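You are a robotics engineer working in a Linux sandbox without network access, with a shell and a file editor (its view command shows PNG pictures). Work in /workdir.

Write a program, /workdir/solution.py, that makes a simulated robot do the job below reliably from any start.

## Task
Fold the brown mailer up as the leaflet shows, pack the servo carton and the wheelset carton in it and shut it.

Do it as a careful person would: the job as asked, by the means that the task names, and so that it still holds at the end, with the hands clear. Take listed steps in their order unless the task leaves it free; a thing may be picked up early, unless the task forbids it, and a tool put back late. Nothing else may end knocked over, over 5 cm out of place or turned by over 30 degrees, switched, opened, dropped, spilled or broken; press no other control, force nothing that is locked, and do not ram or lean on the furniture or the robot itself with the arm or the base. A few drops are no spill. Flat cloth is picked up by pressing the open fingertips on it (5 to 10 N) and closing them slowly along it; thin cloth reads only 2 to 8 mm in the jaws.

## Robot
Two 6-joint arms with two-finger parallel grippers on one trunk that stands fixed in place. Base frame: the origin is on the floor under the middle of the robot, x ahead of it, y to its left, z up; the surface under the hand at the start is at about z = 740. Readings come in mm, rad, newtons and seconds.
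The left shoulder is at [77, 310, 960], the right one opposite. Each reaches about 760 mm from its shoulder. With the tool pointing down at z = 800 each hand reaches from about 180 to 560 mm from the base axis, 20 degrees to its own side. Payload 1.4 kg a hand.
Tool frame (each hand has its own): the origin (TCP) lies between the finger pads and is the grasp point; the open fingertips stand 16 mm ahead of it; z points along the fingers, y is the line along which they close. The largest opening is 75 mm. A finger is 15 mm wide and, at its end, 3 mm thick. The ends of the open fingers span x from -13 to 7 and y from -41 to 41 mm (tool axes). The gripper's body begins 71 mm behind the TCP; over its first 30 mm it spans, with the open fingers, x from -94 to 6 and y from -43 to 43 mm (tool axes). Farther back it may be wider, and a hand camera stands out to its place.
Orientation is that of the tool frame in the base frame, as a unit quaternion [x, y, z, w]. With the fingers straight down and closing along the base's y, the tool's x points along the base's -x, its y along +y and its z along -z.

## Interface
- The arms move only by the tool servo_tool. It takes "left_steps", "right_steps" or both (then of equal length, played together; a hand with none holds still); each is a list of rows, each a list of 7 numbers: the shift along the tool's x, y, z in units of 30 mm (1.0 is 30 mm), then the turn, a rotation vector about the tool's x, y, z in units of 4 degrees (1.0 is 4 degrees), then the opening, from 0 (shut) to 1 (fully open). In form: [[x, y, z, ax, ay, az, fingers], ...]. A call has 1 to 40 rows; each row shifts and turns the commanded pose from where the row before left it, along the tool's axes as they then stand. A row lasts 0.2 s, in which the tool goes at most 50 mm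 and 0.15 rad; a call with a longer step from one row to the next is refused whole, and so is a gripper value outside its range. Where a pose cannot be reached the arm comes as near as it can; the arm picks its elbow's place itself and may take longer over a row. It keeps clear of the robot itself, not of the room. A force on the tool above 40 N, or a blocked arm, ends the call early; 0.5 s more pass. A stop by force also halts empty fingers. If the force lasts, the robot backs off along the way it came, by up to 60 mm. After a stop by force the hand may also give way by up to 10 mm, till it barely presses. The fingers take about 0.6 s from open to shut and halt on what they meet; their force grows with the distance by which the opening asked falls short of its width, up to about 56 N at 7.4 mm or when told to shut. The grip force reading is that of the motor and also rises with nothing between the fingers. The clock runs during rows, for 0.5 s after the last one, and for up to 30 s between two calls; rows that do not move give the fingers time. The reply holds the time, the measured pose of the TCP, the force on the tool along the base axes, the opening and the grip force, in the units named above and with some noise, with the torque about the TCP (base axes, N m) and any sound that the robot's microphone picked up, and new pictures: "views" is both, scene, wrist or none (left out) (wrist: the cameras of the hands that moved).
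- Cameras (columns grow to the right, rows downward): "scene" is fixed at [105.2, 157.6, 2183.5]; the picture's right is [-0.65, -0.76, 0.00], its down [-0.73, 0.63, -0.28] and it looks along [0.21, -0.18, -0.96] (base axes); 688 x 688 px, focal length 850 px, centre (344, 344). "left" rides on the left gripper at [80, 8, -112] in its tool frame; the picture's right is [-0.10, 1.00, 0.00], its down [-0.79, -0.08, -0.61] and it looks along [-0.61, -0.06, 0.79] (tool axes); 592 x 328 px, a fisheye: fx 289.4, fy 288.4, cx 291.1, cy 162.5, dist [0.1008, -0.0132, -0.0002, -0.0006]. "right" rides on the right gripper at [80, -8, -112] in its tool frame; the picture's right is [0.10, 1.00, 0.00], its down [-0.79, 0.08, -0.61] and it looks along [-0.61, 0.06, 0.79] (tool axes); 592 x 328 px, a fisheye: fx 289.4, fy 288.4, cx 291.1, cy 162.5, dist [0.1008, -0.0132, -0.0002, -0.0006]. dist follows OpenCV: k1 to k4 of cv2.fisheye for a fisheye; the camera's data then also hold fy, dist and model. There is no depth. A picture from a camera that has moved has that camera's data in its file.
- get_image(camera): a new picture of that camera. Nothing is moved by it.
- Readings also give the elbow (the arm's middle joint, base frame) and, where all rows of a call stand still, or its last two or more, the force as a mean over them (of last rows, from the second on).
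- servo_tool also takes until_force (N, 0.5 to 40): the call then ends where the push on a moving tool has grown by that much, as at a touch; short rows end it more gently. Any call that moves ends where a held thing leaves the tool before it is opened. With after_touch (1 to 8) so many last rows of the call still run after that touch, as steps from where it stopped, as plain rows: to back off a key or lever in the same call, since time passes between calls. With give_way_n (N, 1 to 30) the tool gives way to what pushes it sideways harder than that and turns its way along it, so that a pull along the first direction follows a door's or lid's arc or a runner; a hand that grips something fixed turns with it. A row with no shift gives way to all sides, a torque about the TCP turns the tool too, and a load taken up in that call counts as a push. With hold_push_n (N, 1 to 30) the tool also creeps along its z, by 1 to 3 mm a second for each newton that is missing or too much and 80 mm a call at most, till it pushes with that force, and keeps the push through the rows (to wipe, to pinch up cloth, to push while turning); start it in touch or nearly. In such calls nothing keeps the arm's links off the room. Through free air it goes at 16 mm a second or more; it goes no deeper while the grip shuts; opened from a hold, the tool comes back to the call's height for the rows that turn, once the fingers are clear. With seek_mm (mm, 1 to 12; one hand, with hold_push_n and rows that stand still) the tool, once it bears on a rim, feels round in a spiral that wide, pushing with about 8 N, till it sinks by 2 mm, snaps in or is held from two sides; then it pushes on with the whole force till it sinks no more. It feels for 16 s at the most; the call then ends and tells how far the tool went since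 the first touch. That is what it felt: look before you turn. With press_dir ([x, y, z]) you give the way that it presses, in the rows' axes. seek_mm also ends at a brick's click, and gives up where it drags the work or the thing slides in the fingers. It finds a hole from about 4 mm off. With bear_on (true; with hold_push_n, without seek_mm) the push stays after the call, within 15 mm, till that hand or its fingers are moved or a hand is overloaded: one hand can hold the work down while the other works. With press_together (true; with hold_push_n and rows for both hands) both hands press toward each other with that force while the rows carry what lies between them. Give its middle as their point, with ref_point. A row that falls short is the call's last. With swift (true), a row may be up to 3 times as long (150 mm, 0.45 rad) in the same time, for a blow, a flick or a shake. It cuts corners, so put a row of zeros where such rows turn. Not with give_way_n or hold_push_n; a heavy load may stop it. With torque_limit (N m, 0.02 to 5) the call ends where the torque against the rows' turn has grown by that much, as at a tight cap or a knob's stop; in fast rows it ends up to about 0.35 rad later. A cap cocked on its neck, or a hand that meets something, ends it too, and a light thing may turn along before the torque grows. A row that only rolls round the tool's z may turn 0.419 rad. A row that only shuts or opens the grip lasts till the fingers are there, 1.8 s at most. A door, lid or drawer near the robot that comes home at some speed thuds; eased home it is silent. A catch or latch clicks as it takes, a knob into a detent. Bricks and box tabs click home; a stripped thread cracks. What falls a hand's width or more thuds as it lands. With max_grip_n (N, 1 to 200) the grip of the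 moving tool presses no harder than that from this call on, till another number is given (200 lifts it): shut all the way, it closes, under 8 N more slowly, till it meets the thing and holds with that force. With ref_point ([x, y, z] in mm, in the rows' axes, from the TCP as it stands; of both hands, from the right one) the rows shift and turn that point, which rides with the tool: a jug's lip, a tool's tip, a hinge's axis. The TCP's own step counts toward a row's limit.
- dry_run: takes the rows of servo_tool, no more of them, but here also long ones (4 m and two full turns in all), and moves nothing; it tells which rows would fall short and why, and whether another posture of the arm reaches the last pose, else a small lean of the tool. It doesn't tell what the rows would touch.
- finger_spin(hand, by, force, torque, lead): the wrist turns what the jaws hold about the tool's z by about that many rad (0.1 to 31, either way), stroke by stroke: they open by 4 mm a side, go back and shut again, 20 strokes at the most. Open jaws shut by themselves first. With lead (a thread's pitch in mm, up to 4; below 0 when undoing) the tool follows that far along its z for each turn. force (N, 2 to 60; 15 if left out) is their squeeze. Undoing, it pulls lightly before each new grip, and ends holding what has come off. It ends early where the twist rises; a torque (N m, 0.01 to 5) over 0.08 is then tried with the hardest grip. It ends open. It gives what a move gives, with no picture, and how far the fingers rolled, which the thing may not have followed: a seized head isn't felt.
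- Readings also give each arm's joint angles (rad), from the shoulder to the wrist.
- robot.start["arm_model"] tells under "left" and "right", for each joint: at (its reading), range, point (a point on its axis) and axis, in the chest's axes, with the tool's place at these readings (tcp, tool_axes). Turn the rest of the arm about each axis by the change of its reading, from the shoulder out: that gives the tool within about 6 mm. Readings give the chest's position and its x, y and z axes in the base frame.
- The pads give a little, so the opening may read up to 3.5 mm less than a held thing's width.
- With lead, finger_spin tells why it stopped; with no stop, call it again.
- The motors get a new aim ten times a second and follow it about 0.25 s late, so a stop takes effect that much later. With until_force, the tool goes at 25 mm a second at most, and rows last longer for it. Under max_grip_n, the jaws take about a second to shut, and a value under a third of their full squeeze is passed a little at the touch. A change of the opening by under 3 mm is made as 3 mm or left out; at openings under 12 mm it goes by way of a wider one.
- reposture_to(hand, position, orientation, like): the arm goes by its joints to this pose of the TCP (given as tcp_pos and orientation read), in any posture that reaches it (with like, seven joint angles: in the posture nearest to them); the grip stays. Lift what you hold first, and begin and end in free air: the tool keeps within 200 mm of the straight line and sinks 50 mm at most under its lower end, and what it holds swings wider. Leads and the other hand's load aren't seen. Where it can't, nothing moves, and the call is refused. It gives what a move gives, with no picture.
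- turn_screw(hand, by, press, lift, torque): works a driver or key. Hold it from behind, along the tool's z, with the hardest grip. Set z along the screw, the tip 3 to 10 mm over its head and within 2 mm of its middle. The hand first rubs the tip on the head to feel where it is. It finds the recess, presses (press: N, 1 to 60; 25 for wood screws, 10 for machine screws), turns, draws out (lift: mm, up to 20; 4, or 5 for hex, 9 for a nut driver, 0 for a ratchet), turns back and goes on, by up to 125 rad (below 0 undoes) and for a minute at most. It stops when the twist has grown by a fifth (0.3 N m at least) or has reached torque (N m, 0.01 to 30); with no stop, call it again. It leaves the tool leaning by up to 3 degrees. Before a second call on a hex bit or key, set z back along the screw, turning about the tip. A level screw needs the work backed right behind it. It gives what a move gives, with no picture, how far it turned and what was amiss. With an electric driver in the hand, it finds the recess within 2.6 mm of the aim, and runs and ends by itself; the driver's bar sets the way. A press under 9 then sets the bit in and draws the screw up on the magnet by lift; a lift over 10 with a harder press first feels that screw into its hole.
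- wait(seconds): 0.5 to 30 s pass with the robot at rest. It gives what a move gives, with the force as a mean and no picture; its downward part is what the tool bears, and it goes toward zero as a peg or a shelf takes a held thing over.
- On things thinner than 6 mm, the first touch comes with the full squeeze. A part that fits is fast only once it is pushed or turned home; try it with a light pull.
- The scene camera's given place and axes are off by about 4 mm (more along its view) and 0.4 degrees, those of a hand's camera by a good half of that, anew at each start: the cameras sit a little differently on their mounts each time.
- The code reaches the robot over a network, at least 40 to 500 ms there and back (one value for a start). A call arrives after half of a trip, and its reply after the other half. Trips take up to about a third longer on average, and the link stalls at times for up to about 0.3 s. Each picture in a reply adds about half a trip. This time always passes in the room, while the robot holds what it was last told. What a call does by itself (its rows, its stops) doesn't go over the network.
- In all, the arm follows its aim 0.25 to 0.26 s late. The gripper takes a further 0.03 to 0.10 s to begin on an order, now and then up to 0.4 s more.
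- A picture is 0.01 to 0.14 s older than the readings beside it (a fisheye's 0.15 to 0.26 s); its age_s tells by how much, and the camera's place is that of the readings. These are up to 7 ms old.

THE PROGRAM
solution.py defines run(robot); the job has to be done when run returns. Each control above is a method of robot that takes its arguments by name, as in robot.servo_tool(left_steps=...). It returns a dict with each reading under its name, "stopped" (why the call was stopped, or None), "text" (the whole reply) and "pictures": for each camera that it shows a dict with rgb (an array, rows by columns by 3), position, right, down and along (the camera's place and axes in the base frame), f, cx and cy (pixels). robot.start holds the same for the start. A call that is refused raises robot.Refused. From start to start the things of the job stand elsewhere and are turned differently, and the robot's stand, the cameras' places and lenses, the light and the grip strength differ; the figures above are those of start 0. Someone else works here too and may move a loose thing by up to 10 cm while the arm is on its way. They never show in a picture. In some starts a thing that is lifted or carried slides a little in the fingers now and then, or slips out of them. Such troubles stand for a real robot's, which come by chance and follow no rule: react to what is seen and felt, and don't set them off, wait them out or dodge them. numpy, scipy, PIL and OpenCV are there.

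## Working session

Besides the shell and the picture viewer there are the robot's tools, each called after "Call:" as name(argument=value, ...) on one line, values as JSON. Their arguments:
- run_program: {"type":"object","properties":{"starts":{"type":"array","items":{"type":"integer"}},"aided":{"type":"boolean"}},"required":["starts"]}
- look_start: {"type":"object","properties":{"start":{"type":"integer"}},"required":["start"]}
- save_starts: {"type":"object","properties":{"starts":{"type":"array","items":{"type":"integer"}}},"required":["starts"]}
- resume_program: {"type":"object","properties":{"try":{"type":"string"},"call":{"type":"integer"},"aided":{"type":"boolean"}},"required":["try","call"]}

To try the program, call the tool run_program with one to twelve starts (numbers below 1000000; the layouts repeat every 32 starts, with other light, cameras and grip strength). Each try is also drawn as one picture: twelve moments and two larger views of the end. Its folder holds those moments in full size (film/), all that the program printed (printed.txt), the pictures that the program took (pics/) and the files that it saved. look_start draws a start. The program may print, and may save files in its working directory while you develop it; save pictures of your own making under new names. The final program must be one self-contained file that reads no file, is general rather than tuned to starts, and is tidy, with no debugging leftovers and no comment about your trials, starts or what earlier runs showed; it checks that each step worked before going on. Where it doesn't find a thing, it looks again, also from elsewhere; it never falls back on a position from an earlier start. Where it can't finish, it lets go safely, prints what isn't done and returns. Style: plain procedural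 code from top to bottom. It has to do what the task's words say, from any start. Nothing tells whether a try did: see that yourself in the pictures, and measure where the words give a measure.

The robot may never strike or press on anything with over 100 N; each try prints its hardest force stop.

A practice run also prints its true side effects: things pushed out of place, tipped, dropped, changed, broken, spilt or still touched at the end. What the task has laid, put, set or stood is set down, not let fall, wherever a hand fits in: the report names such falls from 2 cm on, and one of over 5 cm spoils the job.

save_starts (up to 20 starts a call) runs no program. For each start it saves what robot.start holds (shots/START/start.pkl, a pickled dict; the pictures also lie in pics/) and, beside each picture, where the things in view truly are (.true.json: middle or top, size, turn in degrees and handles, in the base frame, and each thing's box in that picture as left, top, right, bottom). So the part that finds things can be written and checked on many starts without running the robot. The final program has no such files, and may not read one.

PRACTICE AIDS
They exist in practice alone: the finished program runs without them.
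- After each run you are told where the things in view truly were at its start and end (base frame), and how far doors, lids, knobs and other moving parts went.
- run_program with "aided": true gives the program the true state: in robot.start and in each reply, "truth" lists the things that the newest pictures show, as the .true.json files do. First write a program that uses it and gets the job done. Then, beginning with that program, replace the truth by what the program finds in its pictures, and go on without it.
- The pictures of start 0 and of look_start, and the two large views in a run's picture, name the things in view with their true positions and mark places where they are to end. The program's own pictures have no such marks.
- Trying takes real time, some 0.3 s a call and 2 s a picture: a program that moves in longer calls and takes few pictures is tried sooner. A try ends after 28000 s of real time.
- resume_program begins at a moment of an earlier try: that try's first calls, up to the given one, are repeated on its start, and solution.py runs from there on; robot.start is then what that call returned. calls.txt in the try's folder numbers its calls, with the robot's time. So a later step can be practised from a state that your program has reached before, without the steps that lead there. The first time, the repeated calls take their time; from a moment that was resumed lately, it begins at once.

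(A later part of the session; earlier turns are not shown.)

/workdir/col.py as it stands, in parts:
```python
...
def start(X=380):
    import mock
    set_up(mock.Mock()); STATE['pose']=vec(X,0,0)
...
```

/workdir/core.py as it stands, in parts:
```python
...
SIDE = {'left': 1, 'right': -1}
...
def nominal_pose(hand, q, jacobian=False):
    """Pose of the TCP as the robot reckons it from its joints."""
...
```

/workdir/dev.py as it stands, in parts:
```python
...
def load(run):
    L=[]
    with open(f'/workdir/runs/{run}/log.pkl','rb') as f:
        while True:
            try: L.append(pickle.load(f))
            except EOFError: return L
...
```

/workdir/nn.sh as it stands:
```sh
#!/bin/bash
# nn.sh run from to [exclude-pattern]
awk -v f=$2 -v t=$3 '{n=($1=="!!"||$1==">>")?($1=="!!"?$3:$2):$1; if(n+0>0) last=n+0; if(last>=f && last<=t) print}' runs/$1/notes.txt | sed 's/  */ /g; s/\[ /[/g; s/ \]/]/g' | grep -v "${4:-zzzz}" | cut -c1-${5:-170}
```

View /workdir/v/a.png

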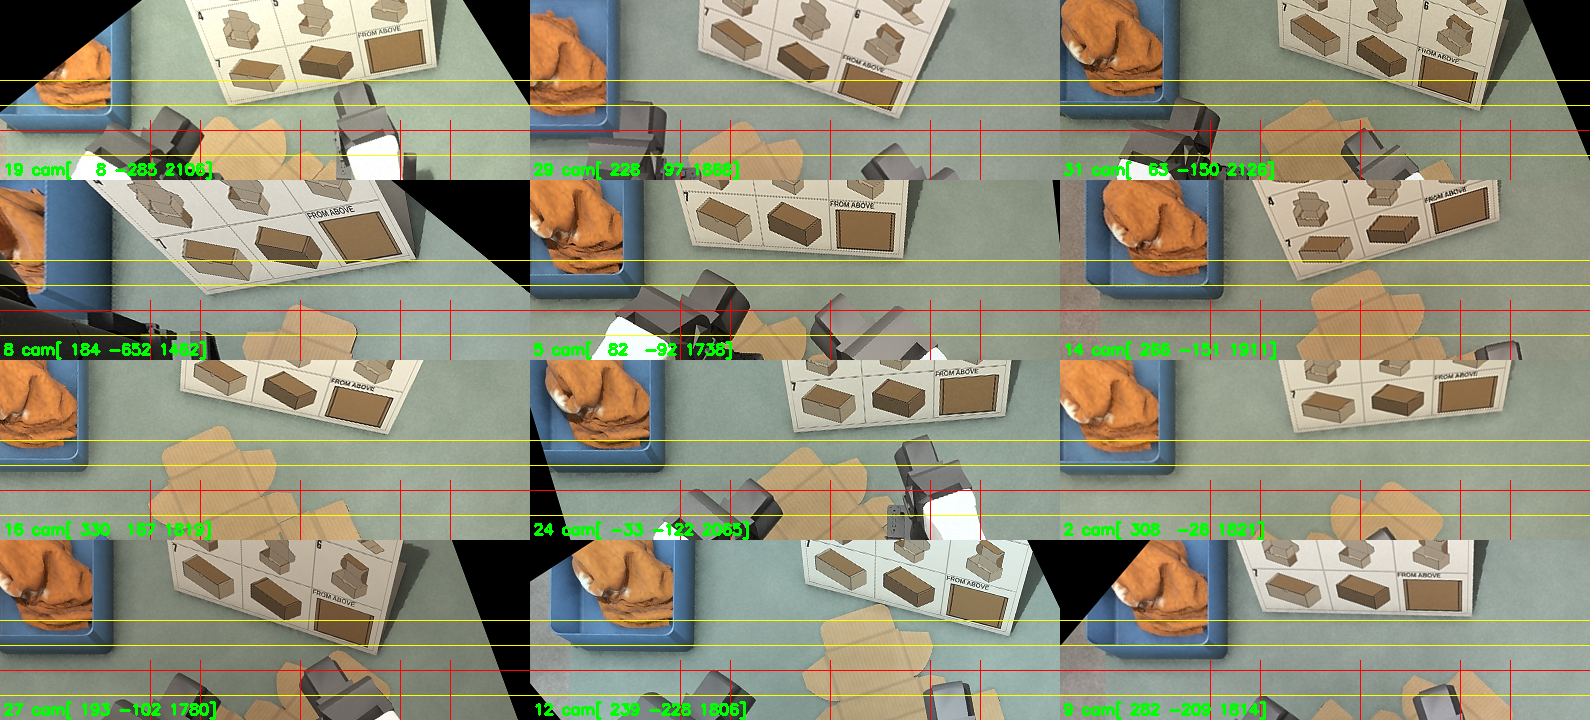

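```bash
cd /workdir && grep -n "hover\|took\|put \|packed\|STOP" runs/051_start25/notes.txt | sed 's/  */ /g' | cut -c1-130; echo; ./nn.sh 051_start25 225 560 "polar\|roll\|hover\|~\|slid\|before\|under\|eased\|palm 8\|palm 14\|palm 20" 150 | head -70
```

```text
3:18 70 hover [501.5 124.9 76.3] [505.6 133.6 76. ] MISS 127.4
4:21 77 took 42.5 12.1
5:25 85 put 42.5 l [-368.5 480.4 9. ] f [ 1.1 0.9 -2.8]
6:31 92 hover [ 444.5 -469.5 -23. ] [ 442.4 -469. -23.4]
7:34 100 took 37.5 7.7
8:38 104 put 37.5 r [ 43.8 201.9 7.5] f [ 1.6 -0.4 -3.1]
350:548 1005 hover [400. 400. 0.] [392.8 395.4 -0.1]
351:551 1012 took 42.8 8.1
353:557 1022 put 42.8 l [ 4.2 27.7 13.9] f [ 1.1 -0.2 -2. ]
355:packed [array([ 4.9, 26.2])]
356:565 1033 hover [ 400. -400. 0.] 0
357:569 1040 hover [ 312.2 -269.3 -24.7] [ 310.7 -266.5 -25.5]
360:572 1048 took 0.0 0.0
363:578 1058 hover [ 312. -269.4 -25.1] [ 309.8 -266.3 -25.7]
366:581 1066 took 0.3 0.1
369:587 1076 hover [ 312. -269.5 -25.1] [ 309.8 -266.2 -25.7]
372:590 1085 took 0.0 11.6
375:596 1094 hover [ 312. -269.1 -24.6] [ 309.1 -266.2 -25.6]
378:599 1103 took 0.6 0.0
381:605 1113 hover [ 312.1 -269.3 -24.7] [ 310.2 -266.2 -25.6]
384:608 1121 took 0.0 0.1
387:STOP the wheelset carton could not be gripped

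230 431 ear pinched 2.2 l [33.8 89.1 43.] f [-1. -0. 1.2]
232 look [410.7 -1.7 0.5] err [-0.3 0.3 0.5] wrong 0 [] bw=86 | BW=84.5 FW=80.9 LBE=88.9 LFE=92.9 lid=6.3 RFE=90.5
237 look [420.2 -8. 6.9] err [0.2 0. -0.1] wrong 0 [] bw=88 l=-2 | BW=84.5 FW=80.7 LBE=82.4 LFE=92.8 lid=3.8
240 448 edge r [-2. 217.7 -2.7] f [0.2 -5.9 -2.6]
244 look [419. 6.1 5.] err [0. 0.1 -0.] wrong 5 [] bw=90 l=-2 | BW=86.2 FW=80.7 LBE=86.4 LFE=92.8 lid=4.1
251 466 righted l [21. 91.3 33.6] f [-0. -0.2 -13.3]
257 477 squeezed 35: 2.2 gf 33.6 r [25.3 82.4 11.1] f [-0.2 0.5 1.]
265 look [427.9 6.1 8.9] err [0.9 0.1 -0.1] wrong 80 [-14481, -14042, -13445] bw=86 l=-10 row=-2 rwt=7 riw=4 | LBE=87.2 LFE=92.8 RBE=87.2 RFE=90.5
271 500 ear pinched 1.9 l [30.4 88. 41.2] f [0.6 -0.1 -1.]
273 look [427.9 3. 8.9] err [0.9 -0. -0.1] wrong 17 [] bw=85 l=-9 row=0 rwt=-0 riw=1 | BW=79.1 FW=79.8 LBE=90.0 LFE=92.8 RBE=87.2 RFE=90.5
303 554 nudged r [87.7 104.8 114.4] f [-11.1 4.7 4.6] MISS 54.3
307 look [428.4 3.7 8.1] err [-0.6 -0.3 0.1] wrong 63 [1207] bw=81 l=-1 row=5 rwt=-1 riw=-2 | BW=80.2 FW=77.7 LBE=91.0 LFE=92.7 RBE=87.2
312 look [425.8 6.9 6.4] err [-1.2 -0.1 0.4] wrong 19 [] bw=81 l=2 row=9 rwt=-4 riw=-5 | BW=82.1 FW=77.7 LBE=93.1 LFE=92.7
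315 580 edge r [83.4 221.6 -3.9] f [-3.7 -6. 6.9] MISS 99.8
319 look [426.1 5.7 7.1] err [-1.9 -1.3 0.1] wrong 0 [] bw=81 l=2 row=10 rwt=-5 riw=-6 | BW=82.5 FW=77.7 LBE=92.6 LFE=92.7
322 596 edge r [81.7 218.7 -3.5] f [-3.6 -5.6 4.7] MISS 108.3
326 look [426.9 6. 6.8] err [-2.1 -0. -0.2] wrong 0 [] bw=81 l=3 row=12 rwt=-5 riw=-6 | BW=83.0 FW=77.7 LBE=92.5 LFE=92.7
329 613 edge r [82.7 218.8 -2.9] f [-3.7 -5.6 5.8] MISS 106.3
333 look [426.8 6. 6.8] err [-2.2 -0. -0.2] wrong 0 [] bw=81 l=4 row=13 rwt=-9 riw=-4 | BW=83.4 FW=77.7 LBE=92.5 LFE=92.7
336 630 edge r [83.3 219.7 -3.8] f [-4.2 -5.2 8.5] MISS 106.4
339 look [427.6 5.5 6.8] err [-1.4 -0.5 -0.2] wrong 0 [] bw=81 l=4 row=11 rwt=-8 riw=-3 | BW=83.7 FW=77.7 LBE=92.5 LFE=92.7
347 654 righted l [19.7 91.4 30.4] f [-0.4 0. -11.5] MISS 78.8
353 673 squeezed 35: 0.0 gf 22.7 r [54.3 101.6 37.8] f [-3.8 -6.6 18.] MISS 49.1
361 look [411.3 8.7 -4.4] err [-0.7 0.7 -0.4] wrong 0 [-15049, -14909, -13877] bw=77 l=4 row=7 rwt=2 riw=-2 | LBE=87.3 LFE=91.8 RBE=87.1 RFE=90.4 RWT=
367 695 ear pinched 1.9 l [38.4 85.8 45.6] f [-0.6 0.1 0.7] MISS 2.6
369 look [410.4 3.5 -4.4] err [-1.6 -0.5 0.6] wrong 0 [] bw=86 l=4 row=8 rwt=-1 riw=-4 | BW=88.6 FW=79.2 LBE=89.2 LFE=91.8 RWT=1.6
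398 748 nudged r [36.8 117.6 122.] f [-0.3 0.2 -0.]
402 look [400.7 13.4 -11.7] err [-1.3 0.4 0.3] wrong 0 [-41] bw=91 l=-1 row=11 rwt=-2 riw=-3 | BW=89.9 FW=78.9 LBE=96.2 LFE=91.8
407 look [413.2 2.8 -2.5] err [-0.8 -0.2 0.5] wrong 0 [] bw=90 l=-2 row=10 rwt=-3 riw=-4 | BW=89.9 FW=78.9 LBE=87.0 LFE=91.8 RWT=1.6
410 769 edge r [-4. 218.4 -1.8] f [0.4 -6. -2.7]
414 look [415.2 14.3 -3.] err [-0.8 -0.7 0.] wrong 0 [] bw=90 l=0 row=16 rwt=-1 riw=-3 | BW=91.3 FW=78.9 LBE=88.7 LFE=91.8 RIW=7.4 RWT=14.1
420 786 righted l [23.8 91.8 36.5] f [2.8 -1. -18.4]
426 797 squeezed 35: 8.7 gf 31.8 r [20.8 84.2 10.6] f [2.5 -0.2 -2.3]
432 809 palm 26 w 9.0 lean 49.5 F 34 r [24.9 87.1 13.5] f [1.7 1. -17.1]
434 814 squeezed 35: 8.7 gf 35.6 r [33.2 83.1 21.8] f [2.7 -0.8 -7.2]
439 look [421.2 16.2 -3.1] err [1.2 0.2 -0.1] wrong 13 [] bw=89 l=0 | BW=90.4 FW=81.5 LBE=87.2 LFE=91.8 lid=-1.7 RBE=89.7 RFE=89.7 RIW=113.9 ROW=90.1 
446 833 pinched 2.5 l [-58.6 50.9 43.9] f [-1.3 1.3 2.6]
448 look [422.2 17.7 -3.1] err [1.2 1.7 -0.1] wrong 5 [] bw=89 l=0 | BW=90.2 FW=88.4 LBE=87.2 LFE=91.8 lid=-1.7 RBE=89.7 RFE=89.7 RIW=114.5 ROW=90.2 R
 >> 452 ['heard: click, click']
455 849 squeezed 35: 8.7 gf 31.7 r [31.3 84.2 18.3] f [2. -0.7 -5.6]
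463 look [422.5 17.2 -3.3] err [1.5 1.2 -0.3] wrong 0 [1874, 196, 151] bw=88 l=0 | LBE=87.2 LFE=91.8 RBE=89.5 RFE=89.5 RIW=89.8 ROW=89.6 RWT=89.5
470 874 pinched 2.8 r [-51.9 47.4 47.] f [-0.4 1.4 2.7]
476 look [417.4 -1.7 0.4] err [1.4 0.3 -0.6] wrong 3 [] l=-2 | BW=88.1 FW=90.0 LBE=87.1 LFE=91.8 RBE=89.5 RFE=89.5 RIW=89.9 ROW=89.6 RWT=89.5
505 look [420.1 -2.8 0.6] err [3.1 0.2 0.6] wrong 0 [199] l=-1 | BW=88.1 FW=90.5 LBE=93.0 LFE=94.9 RBE=89.5 RFE=89.5 RIW=89.9 ROW=89.6 RWT=89.5
510 look [420.1 -2.5 0.6] err [3.1 0.5 0.6] wrong 0 [] l=-2 | BW=87.8 FW=90.5 RBE=89.5 RFE=89.5 RIW=89.9 ROW=89.6 RWT=89.5
513 943 edge l [-3.2 222.2 -7.] f [0.4 -6.9 -3.4]
517 look [421.5 -8.7 -2.7] err [1.5 2.3 -0.7] wrong 17 [] l=-1 | BW=88.4 FW=91.1 LIW=16.3 LWT=7.5 RBE=89.5 RFE=89.5 RIW=89.9 ROW=89.6 RWT=89.4
530 971 squeezed 35: 8.7 gf 33.6 l [22.3 85.5 10.9] f [1.5 -0.2 -1.4]
 >> 533 ['heard: click, click']
537 985 squeezed 35: 8.7 gf 37.5 l [24.8 86. 10.2] f [1. -0.2 -2.5]
545 look [423.4 -12.3 -2.9] err [1.4 0.7 0.1] wrong 0 [800, 580, 212] l=0 | LBE=89.5 LFE=89.5 LIW=94.4 LOW=89.6 LWT=84.9 RBE=89.5 RFE=89.5 RIW=90.0 RO
551 1012 took 42.8 8.1
553 look [423.4 -12.3 -2.9] err [1.4 0.7 0.1] wrong 0 [] l=0 | FW=90.8 LBE=89.5 LIW=94.4 LOW=89.6 LWT=84.9 RBE=89.5 RFE=89.5 RIW=90.0 ROW=89.6 RWT=89.
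557 1022 put 42.8 l [4.2 27.7 13.9] f [1.1 -0.2 -2.]
```

```bash
cd /workdir && ./nn.sh 051_start25 565 582 zzz 260 | head -12; ./nn.sh 051_start25 236 262 "zzz" 150 | head -40; ./nn.sh 051_start25 290 304 "zzz" 190 | head -22
```

```text
565 1033 hover [400. -400. 0.] 0
569 1040 hover [312.2 -269.3 -24.7] [310.7 -266.5 -25.5]
 >> 570 ["right hand out of reach, approached as far as the arm can: row 1 (row 1: the arm would meet the robot's body; short by 9.0 mm and 0.017 rad)"]
 >> 571 ["right hand out of reach, approached as far as the arm can: row 1 (row 1: the arm would meet the robot's body; short by 14.0 mm and 0.035 rad)"]
572 1048 took 0.0 0.0
regain right True [-22.3 17.6 71.3]
regained [-5.5 7.6 4.2]
578 1058 hover [312. -269.4 -25.1] [309.8 -266.3 -25.7]
 >> 579 ["right hand out of reach, approached as far as the arm can: row 1 (row 1: the arm would meet the robot's body; short by 6.0 mm and 0.017 rad)"]
 >> 580 ["right hand out of reach, approached as far as the arm can: row 1 (row 1: the arm would meet the robot's body; short by 17.0 mm and 0.035 rad)"]
581 1066 took 0.3 0.1
regain right True [-18.2 15.5 69.2]
237 ~ L=4
237 look [420.2 -8. 6.9] err [0.2 0. -0.1] wrong 0 [] bw=88 l=-2 | BW=84.5 FW=80.7 LBE=82.4 LFE=92.8 lid=3.8
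240 448 edge r [-2. 217.7 -2.7] f [0.2 -5.9 -2.6]
241 450 peel 16 polar 17 116 r [-8.1 198.8 31.9] f [0.5 -3.8 -0.3]
242 450 peel 28 polar 33 99 r [-1.9 171.6 50.6] f [0.4 -1.4 1.1]
243 ~ RWT=1 BW=86 LBE=86
244 look [419. 6.1 5.] err [0. 0.1 -0.] wrong 5 [] bw=90 l=-2 | BW=86.2 FW=80.7 LBE=86.4 LFE=92.8 lid=4.1
247 457 before r [0.2 239.9 6.3] f [-0.5 1.5 2.]
248 459 under r [-3.4 201.7 4.3] f [0.4 0.3 0.9]
249 ~ RLW=0
249 462 up polar 89 103 r [-4.5 90.3 104.9] f [0.4 0.1 0.3]
251 ~ RLW=-2 BW=93 LBE=88
251 466 righted l [21. 91.3 33.6] f [-0. -0.2 -13.3]
252 468 roll [-4.4 59.9 106.8] r [-4.3 96.9 57.] f [0.6 -0.1 0.3]
253 ~ RFE=95
253 469 roll [-10.3 41.6 91.9] r [-10.3 83.9 46.6] f [0.4 0.1 0.4]
254 ~ RFE=91 L=1 LOW=2
254 471 roll [16.1 47.1 71.8] r [14.3 94.3 53.] f [1.1 -4.8 -7.6]
255 ~ FW=80 LOW=1
255 473 roll [4.1 43.5 22.8] r [4.6 84.7 20.5] f [0.5 -0.6 -1.8]
256 475 roll [17.7 60.9 11.8] r [18. 91.6 12.2] f [3. 0.1 -4.3]
257 ~ RBE=91 RFE=92
257 477 squeezed 35: 2.2 gf 33.6 r [25.3 82.4 11.1] f [-0.2 0.5 1.]
258 ~ RFE=90
260 ~ L=-1
261 ~ TF=1
262 ~ RBE=87 BW=80
292 532 19 polar 33 37 short [-0.8 -14.5 -8.4] lead [-0.5 -10.1 -5.9] give [0. -0. 0.] MISS 16.0
293 533 38 polar 33 38 short [-3.9 -2.5 3.2] lead [-3.3 -11.9 -3.7] give [-1.1 -0.3 -0.]
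294 534 58 polar 49 37 short [-2.7 -0.8 -0.6] lead [-5.1 -12.5 -4.1] give [-1.3 -0.7 -0.8]
295 535 77 polar 61 37 short [-2.3 4.3 0.4] lead [-6. -9.5 -3.8] give [-1.5 -0.3 -0.8]
296 536 96 polar 83 37 short [-2.4 2.8 1.] lead [-6. -7.5 -3.1] give [-1.5 0.2 -0.8]
297 ~ RBE=101
297 537 116 polar 99 34 short [1.5 4.7 2.3] lead [-5. -4.2 -1.5] give [-1.3 0.7 -0.8]
298 ~ RBE=123 LBE=92
298 538 135 polar 121 32 short [3.7 3.1 2.1] lead [-2.4 -2.1 -0.1] give [-0.7 1.1 0.2]
299 ~ RBE=142 LBE=89
299 540 155 polar 145 30 short [5.1 1.3 -1.1] lead [1.2 -1.2 -0.8] give [-0.3 1.9 0.]
300 ~ RBE=145
300 546 flap polar 150 33 r [39.7 56.5 22.1] f [0.6 -0.5 0.3]
301 ~ RBE=87
303 ~ RLW=2 LBE=91
303 554 nudged r [87.7 104.8 114.4] f [-11.1 4.7 4.6] MISS 54.3
```

```bash
cd /workdir && ./nn.sh 051_start13 245 470 "short\|~\|slid\|before\|under\|eased\|palm 8\|palm 14\|palm 20\|nudged\|flap" 175 | head -64
```

```text
249 484 ear pinched 2.1 l [68.8 84.4 52.4] f [0.3 -0.3 -1.9] MISS 193.6
251 look [431. 5.3 2.5] err [-7. -5.7 -0.5] wrong 1 [] bw=85 | BW=86.8 FW=80.6 LBE=91.0 LFE=91.1 lid=2.3 RBE=68.7
256 look [397.3 40.5 -25.8] err [-5.7 -5.5 -0.8] wrong 0 [] bw=90 l=-1 | BW=87.4 FW=80.5 LBE=119.3 LFE=91.1 lid=2.1 RBE=68.7 RFE=90.4
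!! stopped 258 stopped in row 28 (right hand): the force on the tool passed its limit at 42 N (the readings are from after th
260 518 edge r [28.8 189.3 1.5] f [-3. 1.8 7.6] MISS 174.4
261 520 peel 16 polar 31 83 r [12.4 159.3 44.2] f [0.6 5.2 5.8]
264 look [390.9 52.6 -33.1] err [-6.1 -5.4 -1.1] wrong 0 [] bw=89 l=-1 | BW=88.1 FW=80.4 LBE=126.6 LFE=91.0
267 529 edge r [10.1 169.3 27.] f [2. 0.4 2.2]
268 530 peel 16 polar 44 93 r [13.2 154.7 69.3] f [-0.2 -5.5 -11.]
271 look [391.7 52.9 -32.7] err [-6.3 -5.1 -0.7] wrong 2 [] bw=89 l=-1 | BW=88.6 FW=80.4 LBE=126.0 LFE=91.0
274 540 edge r [12. 170.8 24.8] f [1.4 -0.1 1.1]
275 541 peel 16 polar 44 95 r [13.3 155.7 70.] f [-0.2 -5.3 -10.9]
278 look [391.7 52.9 -32.6] err [-6.3 -5.1 -0.6] wrong 0 [] bw=89 l=-1 | BW=88.9 FW=80.4 LBE=125.7 LFE=91.0
281 550 edge r [12.5 169.8 28.5] f [1.3 -1.5 -1.2]
282 552 peel 16 polar 44 94 r [11.8 156. 70.9] f [0.5 -3.5 -6.2]
284 look [391.7 52.6 -32.4] err [-6.3 -4.4 -1.4] wrong 2 [] bw=89 l=-1 | BW=89.2 FW=80.3 LBE=125.4 LFE=91.0
290 564 up polar 106 112 r [14.5 57.8 109.7] f [2.7 -1.4 24.9] MISS 1.4
292 569 righted l [24.1 86.5 40.3] f [4.6 0. -19.]
293 571 roll [10.5 30.8 101.3] r [9.5 78.6 62.3] f [1.7 -3.4 24.4]
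294 573 roll [19.5 12.9 92.9] r [17.1 63.4 57.8] f [4.7 -30. -9.5]
295 575 roll [-5.9 13.7 42.9] r [-4.8 66.6 36.3] f [8.6 -21.3 -25.6]
296 577 roll [0.5 28.3 22.8] r [1.8 71.6 26.4] f [7.2 -10.9 -18.7]
297 579 roll [16. 45.3 12.4] r [17.1 75.6 17.] f [7.8 -9.6 -16.2]
298 581 squeezed 35: 0.0 gf 0.0 r [17.7 69.5 9.] f [7.8 -9.5 -15.4]
regain right True [86.7 38.4 -106.4]
regained [1.1 -4.8 -1.]
307 look [406.2 52.1 -30.5] err [-6.8 -1.9 -1.5] wrong 2951 [-15170, -15025, -14409] bw=77 l=-25 row=26 rwt=-14 riw=-17 | FW=66.1 LBE=88.3 LFE=91.0 RBE=68.6 RFE=49.6
313 611 ear pinched 2.1 l [38.1 85.1 44.8] f [-0.2 0.5 0.6] MISS 1.7
315 look [403.6 51.3 -29.9] err [-7.4 -2.7 -1.9] wrong 1899 [] bw=82 l=-19 row=36 rwt=-20 riw=-20 | BW=70.4 FW=66.1 LBE=88.6 LFE=91.0 RFE=49.6
321 628 righted l [12.6 86.5 28.2] f [3.6 0. -17.]
322 630 roll [-8.8 182.2 113.4] r [-9.9 221.8 65.3] f [22.1 -256.3 -168.9]
323 631 roll [-11.8 172.3 89.3] r [-13.1 218. 47.] f [67.3 -300.7 -264.5]
324 633 roll [-10.6 162.7 86.3] r [-10.3 211.3 52.1] f [125.4 -380.6 -451.4]
325 634 roll [-9.6 171.1 79.] r [-9.8 213. 51.1] f [164.9 -462.3 -592.8]
326 635 roll [-9.5 176.2 75.9] r [-9.7 207.2 55.3] f [174.6 -477. -610.5]
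327 638 squeezed 35: 0.0 gf 3.6 r [-4.3 200.4 62.8] f [200.5 -518.4 -670.2]
regain right True [-17. -42.4 4.6]
regained [-9.7 4. -0.3]
336 look [407. 47.6 -28.4] err [-6. -5.4 -1.4] wrong 3317 [-14716, -14623, -13960] bw=78 l=-25 row=-6 rwt=11 riw=5 | LBE=88.4 LFE=91.3 RBE=68.6 RFE=49.7
342 667 ear pinched 2.1 l [38. 85.9 43.] f [0.1 -0.1 0.3] MISS 1.0
344 look [402.9 48. -27.5] err [-6.1 -4. -1.5] wrong 1838 [] bw=81 l=-18 row=6 rwt=0 riw=-8 | BW=68.8 FW=66.2 LBE=89.3 LFE=91.3 RFE=49.7
regain right True [-93.2 26. 98.6]
regained [4.4 -5. 8.8]
379 look [402.1 48.9 -27.5] err [-6.9 -3.1 -1.5] wrong 1214 [-1108] bw=71 l=-4 row=13 rwt=-7 riw=-10 rbe=36 | BW=69.4 FW=66.2 LBE=89.0 LFE=91.3 RFE=49.7
401 look [400.3 50.9 -28.5] err [-6.7 -4.1 -1.5] wrong 1234 [838] bw=71 l=-2 row=7 rwt=-4 riw=-7 | BW=69.3 FW=66.2 LBE=90.2 LFE=91.1 RFE=49.7
406 look [400.4 50.6 -28.1] err [-6.6 -4.4 -1.1] wrong 1126 [] bw=71 l=-2 row=10 rwt=-7 riw=-7 | BW=69.4 FW=66.2 LBE=89.9 LFE=91.1
409 796 edge r [-6.1 238.9 0.8] f [-0.2 -11.3 -8.8]
410 798 peel 16 polar 21 113 r [4.5 193.4 40.3] f [0.3 -4. -0.8]
411 799 peel 28 polar 43 91 r [16.2 154.6 61.2] f [-0.9 -1.2 -3.6]
413 look [409.1 68.8 -28.] err [-5.9 -4.2 -1.] wrong 1106 [] bw=71 l=-2 row=12 rwt=-8 riw=-7 | BW=69.5 FW=66.3 LBE=93.9 LFE=91.0 RIW=2.8 RWT=3.2
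419 814 up polar 97 78 r [0.1 78.8 78.6] f [7. -11.4 19.2]
421 818 righted l [19.3 82.8 32.9] f [-1.2 -0.1 -11.7]
422 819 roll [-4.7 52.6 67.7] r [-6.6 104. 34.6] f [6.5 -16.4 14.3]
423 821 roll [-7.5 36.6 54.8] r [-8.6 90.7 26.2] f [8.7 -33.7 -16.9]
424 823 roll [-9.5 40.2 19.2] r [-8.8 92.4 17.1] f [10.1 -20.8 -27.1]
425 825 roll [-2.4 46.6 6.] r [-0.7 87.1 13.3] f [9.2 -12.6 -21.9]
 >> 426 ['the right forearm leant on something, up to 11 N']
426 827 roll [15.1 56.7 6.9] r [16.6 87.3 13.8] f [10.3 -12. -19.4]
 >> 427 ['the right forearm leant on something, up to 13 N']
427 830 squeezed 35: 0.3 gf 1.1 r [17.2 69.6 5.8] f [10.3 -11.4 -18.2]
regain right True [32. 1.8 -112.4]
regained [4.8 -0.8 1.8]
436 look [411.7 60.2 -24.] err [-6.3 -4.8 -1.] wrong 3391 [-15925, -15803, -15648] bw=78 l=-25 row=0 rwt=7 riw=1 | LBE=85.1 LFE=90.5 RBE=68.8 RFE=42.4 RIW=2.9 RWT=3.4
442 861 ear pinched 2.1 l [39.4 86.1 45.9] f [0.2 0.1 0.6] MISS 1.0
```

```bash
cd /workdir && grep -n MISS runs/051_start13/notes.txt | head -8 | sed 's/  */ /g' | cut -c1-170;  ./nn.sh 051_start13 130 249 "short\|~" 175 | head -24; python3 - <<'F'
import dev,numpy as np,core
L=dev.load('051_start13')
for n in range(236,260):
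    r=L[n][2]
    if 'left_joint angles' in r: print(n,L[n][0][:5],*[np.degrees(np.array(r[h+'_joint angles'])[core.JOINTS]).round().astype(int) for h in ('left','right')])
F
```

```text
3:18 73 hover [431.6 244.1 -48.6] [427.1 247. -48.5] MISS 29.4
70:223 429 19 polar 3 37 short [ -4.6 3.1 -12.2] lead [-3.2 2.1 -8. ] give [-4. -1.1 1.4] MISS 21.0
71:224 431 38 polar 54 11 short [18.9 -8.5 -5.2] lead [ 6. -3.8 -8. ] give [-5.3 0.5 2.3] MISS 28.5
72:225 432 58 polar 74 10 short [20.6 -7.3 -7.8] lead [ 6. -8.9 -8. ] give [-5.1 1.4 1.4] MISS 40.0
73:226 434 77 polar 89 9 short [21.9 -4.8 -6.1] lead [ 6. -12.3 -8. ] give [-4.2 2.9 1.3] MISS 45.5
74:227 436 96 polar 115 9 short [24.3 -4.9 -2.1] lead [ 6. -15.7 -8. ] give [-2.6 3.7 0.9] MISS 49.6
75:228 438 116 polar 147 11 short [24.6 -7.2 1.2] lead [ 6. -16. -7.2] give [-1.1 4.3 0.8] MISS 52.6
76:229 440 135 polar 159 17 short [19.6 -8.3 2.4] lead [ 6. -16. -5.5] give [0.5 4.4 0.6] MISS 51.7
133 278 pinched 2.7 l [-60.2 -1.3 48.6] f [0.4 -0.1 -1.5]
141 look [416.9 46.7 -22.] err [-8.1 -3.3 -1.] wrong 0 [] bw=70 | FW=78.9
148 305 pinched 2.7 r [-59. 24.4 45.9] f [0.1 0.3 0.4]
152 look [416.7 -2.3 1.] err [-8.3 -5.3 -1.] wrong 0 [] bw=70 | BW=71.7 FW=89.5 lid=2.1
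165 332 flap polar 145 37 l [-32.7 54.7 23.9] f [-1. 0.7 0.7]
168 339 nudged l [43.2 117.7 119.1] f [-1.5 1.2 1.2]
183 364 flap polar 152 32 l [42.6 57.2 25.5] f [0.4 -0.4 -0.2]
186 372 nudged l [44.1 116.3 119.2] f [-1.5 1.5 0.6]
190 look [416.2 -2.3 1.8] err [-7.8 -5.3 -1.2] wrong 0 [282] bw=79 | BW=79.8 FW=90.3 LBE=89.8 LFE=91.3 lid=2.8
195 look [418.1 -0.6 1.5] err [-7.9 -5.6 -1.5] wrong 0 [] bw=78 | LBE=89.8 LFE=91.3
202 398 pinched 2.7 l [-59.5 51. 46.7] f [-0.6 1.4 3.2]
204 look [422.3 0.2 1.9] err [-7.7 -5.8 -1.1] wrong 0 [] bw=76 | BW=77.3 FW=89.7 LBE=89.8 LFE=91.2 lid=2.7
217 420 flap polar 145 36 r [-33.5 55.6 23.8] f [-1.1 0. 0.7]
231 451 flap polar 157 35 r [46.1 53. 30.6] f [-8.3 3.3 5.] MISS 49.8
234 459 nudged r [96.4 94.6 116.5] f [-8.7 5.4 3.8] MISS 68.2
238 look [427.2 13.5 4.7] err [-6.8 -5.5 -1.3] wrong 133 [356] bw=42 | BW=42.6 FW=91.0 LBE=89.7 LFE=91.2 RBE=68.8 RFE=90.5
243 look [427.8 8.7 3.7] err [-7.2 -5.3 -1.3] wrong 133 [] bw=42 | BW=43.1 LFE=91.2 lid=2.3 RBE=68.7 RFE=90.5
249 484 ear pinched 2.1 l [68.8 84.4 52.4] f [0.3 -0.3 -1.9] MISS 193.6
236 servo [ 29  28 115  19  61 -53] [-1 77 24 77 33 -5]
237 servo [ 29  28 115  20  61 -53] [11 74 22 77 65  5]
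239 servo [ 29  27 115  19  61 -53] [11 74 22 77 66  6]
240 servo [ 29  28 115  19  61 -53] [11 74 22 77 66  6]
241 servo [ 29  21 110  28  61 -53] [11 74 22 77 66  6]
242 servo [  0  11 120  41  57 -10] [11 74 22 78 66  6]
244 servo [20 72 19 78 88 23] [11 74 22 78 66  6]
245 servo [21 69 39 74 89 25] [11 74 22 78 66  6]
246 servo [21 68 38 74 89 25] [11 74 22 78 66  6]
247 servo [22 68 40 73 89 25] [11 74 22 78 66  6]
248 servo [21 69 36 75 89 25] [11 74 22 78 66  6]
249 servo [21 69 35 76 89 25] [11 74 22 78 66  6]
250 servo [ 34  29 120  -6 114  28] [11 74 22 78 66  6]
252 servo [ 34  29 120  -7 115  28] [32 62 28 74 91 21]
253 servo [ 34  29 120  -7 115  28] [ 30  61  27  74 100  33]
254 servo [ 34  29 120  -7 115  28] [28 63 27 75 88 17]
255 servo [ 34  29 120  -7 115  28] [ 9 76 28 75 81 11]
257 servo [ 34  29 120  -7 115  28] [13 83 22 77 80 21]
258 servo [ 34  29 120  -7 115  28] [13 82 22 77 83 22]
259 servo [ 34  29 121  -8 115  28] [13 83 20 78 83 22]
```

```bash
cd /workdir && python3 - <<'F'
from col import *
start(417)
for h in SIDE:
    d=[]
    for a in range(2,70,2):
        q=np.radians([0,40,a,0,90,0.]); _,_,ax,pt=nominal_pose(h,q,True)
        w=(pt[3]-pt[1]); w=w-ax[1]*(w@ax[1]); d.append((round(float(np.linalg.norm(w)),1),a))
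    print(h,max(d),[x for x in d if x[1] in (20,30,36,40,44,50,60)])
F
grep -h "peel 16\|peel 28\|RIW=[0-9]\{1,2\}\.\|LIW=[0-9]\{1,2\}\." runs/04[7-9]*/notes.txt runs/051_start2/notes.txt runs/051_start25/notes.txt | grep -A2 "peel 16 polar [0-9]* 1[0-3]" | grep -v "^--" | sed 's/  */ /g' | awk '/peel/{printf "%s:%s/%s ",$4,$6,$7} /look/{s="";for(i=1;i<=NF;i++) if($i~/^[LR](IW|WT)=[0-9]{1,2}\./ && $i!~/=[89][0-9]/) s=s" "$i; print s}' | head -30
```

```text
left (516.3, 14) [(515.5, 20), (511.1, 30), (506.6, 36), (502.8, 40), (498.4, 44), (490.7, 50), (474.8, 60)]
right (516.2, 14) [(515.5, 20), (511.1, 30), (506.5, 36), (502.8, 40), (498.4, 44), (490.6, 50), (474.8, 60)]
16:18/123 28:33/111  RIW=9.7 RWT=12.6
16:17/125 28:33/110  LIW=15.7 LWT=3.2
16:16/122 28:31/106  RIW=2.0 RWT=2.5
16:18/117 28:33/108  RIW=7.5 RWT=13.5
16:17/126 28:32/110  LIW=17.4 LWT=5.8
16:21/111  LIW=8.1
16:21/112 28:33/109  LIW=17.9 LWT=7.2
16:17/118 28:33/100 16:19/117 28:34/104  RIW=8.4 RWT=14.4
16:17/123 28:32/111  LIW=11.8 LWT=7.0 RWT=79.0
16:17/116 28:33/99 16:3/70 16:18/115 28:34/103  RIW=7.4 RWT=14.1
16:17/124 28:32/105  LIW=16.3 LWT=7.5
```

```bash
cd /workdir && ./nn.sh 051_start2 215 770 "short\|~\|slid\|before\|under\|eased\|palm\|nudged\|roll\|hover\|took\|put\|edge\|up polar\|pinched\|righted" 165 | sed 's/err \[[^]]*\] //' | head -80
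```

```text
216 look [422.7 -2.1 -1.] wrong 0 [496] bw=81 | BW=80.3 FW=89.9 LBE=91.7 LFE=88.6 lid=4.2 RBE=90.3 RFE=85.8
221 look [422.7 -1.6 -1.2] wrong 0 [] bw=81 | LBE=91.7 LFE=88.6 RBE=90.3 RFE=85.8
229 look [423. -1.3 -1.] wrong 0 [] bw=86 | BW=86.2 FW=81.5 LBE=89.7 LFE=88.5 lid=4.0 RBE=90.2
234 look [430.8 -6.2 4.7] wrong 0 [] bw=88 l=-2 | BW=86.2 FW=81.3 LBE=83.9 LFE=88.5
238 457 peel 16 polar 17 118 r [-8.6 201.2 29.9] f [0.4 -4.3 -1.4]
239 458 peel 28 polar 33 100 r [-0.5 172.1 49.1] f [0.2 -1.4 0.2]
241 look [431. 7.9 3.] wrong 0 [] bw=88 l=-1 | BW=86.9 FW=81.2 LBE=88.4 LFE=88.4
254 486 squeezed 35: 2.2 gf 33.1 r [27.9 82. 15.6] f [0.4 0.3 -1.]
262 look [435.7 7.7 5.5] wrong 2 [-16513, -16158, -15270] bw=85 l=-9 row=-0 rwt=5 riw=-0 | LBE=88.7 LFE=88.4 RBE=90.3 RFE=85.7
270 look [436.2 8.2 5.5] wrong 0 [] bw=85 l=-8 row=-1 rwt=4 riw=-0 | BW=80.2 FW=81.4 LBE=89.8 LFE=88.4 RBE=90.3 RFE=85.7
282 532 flap polar 145 36 r [-33.3 55.3 21.2] f [0.1 -0.7 0.7]
296 557 flap polar 149 36 r [37.6 54.3 24.] f [1.4 0. 0.5]
303 look [418.3 21.7 -7.1] wrong 164 [305] bw=81 l=1 row=13 rwt=2 riw=-1 | BW=81.5 FW=75.1 LBE=102.5 LFE=88.4 RBE=98.6
308 look [423.4 16.8 -3.] wrong 81 [] bw=81 l=0 row=18 rwt=4 riw=-2 | BW=81.7 FW=75.1 LBE=98.3 LFE=88.4
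312 592 peel 16 polar 19 117 r [-5.1 198.3 34.5] f [0.7 -4. -2.2]
313 593 peel 28 polar 34 104 r [1. 174.4 54.1] f [0.4 -2. -3.2]
315 look [427. 30.9 -4.] wrong 147 [] bw=81 l=1 row=16 rwt=8 riw=-2 | BW=82.5 FW=75.1 LBE=101.8 LFE=88.4 RIW=8.4 RWT=14.4
327 621 squeezed 35: 8.4 gf 35.3 r [24.7 78.8 24.3] f [6. -1.2 -10.]
335 640 squeezed 35: 8.4 gf 28.1 r [26.9 79.5 17.8] f [3.5 -0.5 -6.8]
340 look [435.2 39.4 -3.8] wrong 0 [] bw=90 l=1 | BW=90.5 FW=80.1 LFE=71.3 RBE=89.9 RFE=90.0 RIW=120.4 RWT=59.1
349 look [443. 32. -6.3] wrong 5 [] bw=89 l=2 | BW=90.5 FW=80.8 LBE=88.2 LFE=71.3 RBE=89.9 RFE=90.0 RIW=120.0 RWT=59.6
357 679 squeezed 35: 8.6 gf 29.3 r [26.8 85. 16.] f [1.8 -0.7 -3.7]
362 look [446.9 34.2 -5.2] wrong 0 [] bw=84 l=-1 | BW=81.8 FW=89.1 LBE=88.2 LFE=71.3 RBE=89.6 RFE=89.6 RIW=112.6 RWT=67.3
370 look [449.2 35.5 -5.4] wrong 0 [] bw=86 l=-1 | BW=83.6 FW=89.1 LBE=90.5 LFE=71.3 RBE=89.6 RFE=89.6 RIW=113.2 RWT=66.7
379 718 squeezed 35: 8.8 gf 35.9 r [27.9 87.6 16.] f [2.5 -1.3 -5.6]
384 look [451.7 39.1 -5.2] wrong 0 [] bw=88 l=-1 | BW=89.7 FW=83.0 LBE=89.3 LFE=71.4 lid=-3.1 RBE=89.6 RFE=89.6 RIW=113.4 RWT=66.6
393 look [453.4 38.6 -5.6] wrong 0 [] bw=88 l=-1 | BW=89.1 FW=89.7 LBE=89.3 LFE=71.4 lid=-3.2 RBE=89.7 RFE=89.7 RIW=113.8 RWT=66.1
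401 757 squeezed 35: 8.6 gf 29.4 r [27.8 85.9 16.5] f [1.5 -0.7 -4.1]
406 look [456.5 40.4 -5.3] wrong 0 [] bw=83 l=-1 | BW=81.7 FW=90.7 LBE=89.3 LFE=71.4 RBE=89.6 RFE=89.6 RIW=113.0 RWT=67.0
414 look [458.3 40.7 -5.5] wrong 1 [] bw=87 l=-1 | BW=85.5 FW=90.7 LBE=90.3 LFE=71.4 RBE=89.7 RFE=89.6 RIW=113.4 RWT=66.5
423 795 squeezed 35: 8.6 gf 30.5 r [29.8 86.7 18.7] f [1.8 -1.1 -5.]
428 look [460.3 42.7 -5.6] wrong 0 [] bw=88 l=-1 | BW=88.5 FW=82.9 LBE=89.6 LFE=71.4 lid=-2.1 RBE=89.6 RFE=89.6 RIW=112.5 RWT=67.5
437 look [461.5 42.2 -5.8] wrong 0 [] bw=88 l=-1 | BW=88.2 FW=89.4 LBE=89.6 LFE=71.4 lid=-2.4 RBE=89.6 RFE=89.6 RIW=113.0 RWT=66.9
445 835 squeezed 35: 8.6 gf 30.5 r [28.2 85.1 16.2] f [1.7 -0.8 -3.8]
453 look [461. 42.5 -6.] wrong 43 [-7242, -7271, -7555] bw=85 l=-9 row=51 rwt=49 riw=59 | LBE=89.6 LFE=71.4 RBE=87.9 RFE=85.8 RIW=72.4 ROW=51.5 RWT=
461 look [460.6 43.4 -5.5] wrong 0 [] bw=83 l=-5 row=50 rwt=46 riw=52 | BW=80.7 FW=81.5 LBE=89.7 LFE=71.4 RFE=85.8 RIW=72.3 RWT=39.5
!! stopped 472 stopped in row 4 (right hand): the held thing left the tool; the commanded pose is now the measured one
475 890 squeezed 35: 8.4 gf 39.2 r [24.5 85.3 13.1] f [2.1 -0.7 -2.7]
483 907 squeezed 35: 8.6 gf 33.2 r [28.9 84.5 19.3] f [1.5 -0.6 -4.3]
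488 look [469.1 46.1 -6.] wrong 0 [] bw=92 l=-2 | BW=91.3 FW=81.8 LBE=90.3 LFE=71.5 RBE=89.6 RFE=89.6 RIW=112.0 RWT=68.0
495 look [471.6 45.5 -6.2] wrong 0 [] bw=92 l=-2 | BW=91.3 FW=89.8 LBE=90.3 LFE=71.5 RBE=89.6 RFE=89.6 RIW=112.6 RWT=67.4
503 944 squeezed 35: 8.6 gf 29.5 r [26.2 85.5 15.8] f [1.7 -0.7 -3.8]
508 look [477. 46.3 -5.4] wrong 1 [] bw=88 l=-9 | BW=81.7 FW=90.7 LBE=90.3 LFE=71.5 RBE=89.6 RFE=89.6 RIW=112.8 RWT=67.1
516 look [478.9 47.3 -6.2] wrong 0 [] bw=87 l=-9 | BW=81.1 FW=90.6 LBE=91.2 LFE=71.5 RBE=89.7 RFE=89.7 RIW=113.7 RWT=66.2
 >> 522 ['heard: click, click']
524 980 squeezed 35: 8.8 gf 30.1 r [30.4 86. 18.5] f [1.3 -0.9 -4.4]
532 look [480.9 44.9 -4.7] wrong 0 [1279, 185, 131] bw=92 l=-1 | LBE=88.4 LFE=71.5 RBE=89.6 RFE=89.5 RIW=100.2 ROW=89.7 RWT=79.1
543 look [417.9 1.3 -0.5] wrong 0 [] l=2 | BW=91.0 FW=89.9 LBE=88.4 LFE=71.5 RBE=89.6 RFE=89.5 RIW=100.2 RWT=79.1
555 1033 flap polar 143 32 l [-35.1 59.8 21.4] f [-0.4 -3.4 -0.2]
569 1058 flap polar 145 34 l [34.5 56.9 19.7] f [2.8 -2.7 -0.2]
572 look [416.3 0.1 -0.1] wrong 0 [96] l=3 | BW=90.9 FW=90.0 LBE=97.3 LFE=88.6 RBE=89.6 RFE=89.5 RIW=100.2 RWT=79.1
577 look [417.2 -0.3 0.1] wrong 0 [] l=-2 | BW=87.8 FW=90.0 RBE=89.5 RFE=89.5 RIW=100.2 RWT=79.0
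581 1079 peel 16 polar 17 123 l [-0.5 206.1 32.3] f [-0.2 -5.5 -3.]
582 1080 peel 28 polar 32 111 l [0.2 182.2 55.1] f [0.2 -3.2 -0.5]
584 look [417.2 -4.9 -1.4] wrong 0 [] l=-2 | BW=87.9 FW=90.1 LFE=88.6 LIW=11.8 LWT=7.0 RBE=89.5 RFE=89.5 RIW=100.2 RWT=79.0
597 1107 squeezed 35: 8.6 gf 38.0 l [17.5 82.3 9.9] f [1.8 0.6 -0.9]
 >> 598 ['heard: click, click']
604 1122 squeezed 35: 8.8 gf 33.0 l [27. 82.8 15.8] f [0.9 0.1 -2.2]
612 look [417.4 -2.9 -0.4] wrong 0 [1074, 188, 122] l=0 | FW=89.7 LBE=89.5 LFE=89.5 LIW=90.1 LOW=89.6 LWT=89.3 RBE=89.5 RFE=89.5 RIW=100.3 RWT=79.0
620 look [417.4 -2.9 -0.4] wrong 0 [] l=0 | BW=89.5 FW=89.7 LBE=89.5 LFE=89.5 LIW=90.1 LOW=89.6 LWT=89.3 RWT=79.0
629 look [417.4 -2.9 -0.4] wrong 0 [] l=0 | LBE=89.5 LFE=89.5 LIW=90.1 LOW=89.6 LWT=89.3 RBE=89.5 RIW=100.3 RWT=79.0
packed [array([-1.3, 30.5])]
637 look [417.4 -2.9 -0.4] wrong 0 [] l=0 | BW=89.5 FW=89.7 LIW=90.1 LOW=89.6 LWT=89.3 RBE=89.5 RIW=100.3 ROW=89.7 RWT=79.0
646 look [417.4 -2.9 -0.4] wrong 0 [] l=0 | LBE=89.5 LIW=90.1 LOW=89.6 LWT=89.3 RBE=89.5 RIW=100.3 ROW=89.7 RWT=79.0
packed [array([8.5, -26.])]
648 look [416.9 -2.9 -0.4] wrong 0 [] l=0 llw=-0 rlw=1 | LBE=89.5 LIW=90.1 LOW=89.6 LWT=89.3 RBE=89.5 RIW=100.3 ROW=89.7 RWT=79.0
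658 look [419.3 -2.1 -0.5] wrong 0 [] l=0 llw=-0 rlw=0 | BW=89.5 FW=90.1 LBE=89.5 LIW=90.1 LOW=89.6 LWT=89.3 RBE=89.5 RIW=100.3 ROW=89.7 RWT=79.0
670 1238 flap polar 159 37 l [40.7 42.9 105.7] f [1.8 -0.9 0.3]
673 look [421.5 -3.5 -1.6] wrong 0 [1285, 389] l=-0 rlw=1 | BW=89.3 FW=90.6 LBE=89.5 LIW=90.1 LOW=89.6 LWT=89.3 RBE=89.5 RIW=100.3 ROW=89.7 RWT=79.
678 look [421.5 -4.6 -1.6] wrong 0 [] l=-0 rlw=1 | FW=90.6 LBE=89.5 LIW=90.1 LLW=91.3 LOW=89.6 LWT=89.3 RBE=89.5 RIW=100.3 ROW=89.7 RWT=79.0
683 1262 clamped 2.4 r [57.1 56.2 119.3] f [0.4 -0.2 0.]
697 1289 flap polar 135 46 l [25.7 -7.6 138.6] f [5.2 -0.7 -2.9]
704 look [426.2 -8.9 -2.5] wrong 0 [-5] l=1 rlw=1 | FW=90.6 LBE=89.5 LIW=90.1 LLW=91.2 LOW=89.6 LWT=89.3 RBE=89.5 RIW=100.3 ROW=89.7 RWT=78.9 TF=7
715 look [421.3 -1.9 0.] wrong 0 [] l=1 rlw=1 | BW=89.8 FW=89.9 LBE=89.5 LIW=90.1 LLW=91.2 LOW=89.6 LWT=89.3 RIW=100.3 ROW=89.7 RWT=78.9 TF=74.3
727 1341 flap polar 159 37 r [40.5 42.7 107.4] f [1. 0.3 0.4]
730 look [423.6 0.1 0.4] wrong 0 [1945, 338] l=-1 | BW=89.2 FW=89.4 LBE=89.5 LIW=90.1 LLW=91.2 LOW=89.6 LWT=89.2 RIW=100.3 ROW=89.7 RWT=78.9 TF=71
735 look [422.2 0.4 0.9] wrong 0 [] l=-1 | FW=89.4 LBE=89.5 LIW=90.1 LLW=91.2 LOW=89.6 LWT=89.2 RBE=89.5 RIW=100.3 RLW=92.5 ROW=89.7 RWT=78.9 TF=7
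737 look [422.5 0.4 0.9] wrong 0 [] l=-1 | LBE=89.5 LIW=90.1 LLW=91.2 LOW=89.6 LWT=89.2 RBE=89.5 RIW=100.3 RLW=92.5 ROW=89.7 RWT=78.9
744 1369 pinned l [-2.9 86.2 63.2] f [-0.2 -0.5 -13.4] MISS 8.2
745 look [422.2 0.4 0.9] wrong 0 [] l=-1 | BW=89.3 FW=89.4 LBE=89.5 LIW=90.1 LLW=91.2 LOW=89.7 LWT=89.2 RIW=100.3 RLW=92.5 RWT=78.9 TF=71.9
```

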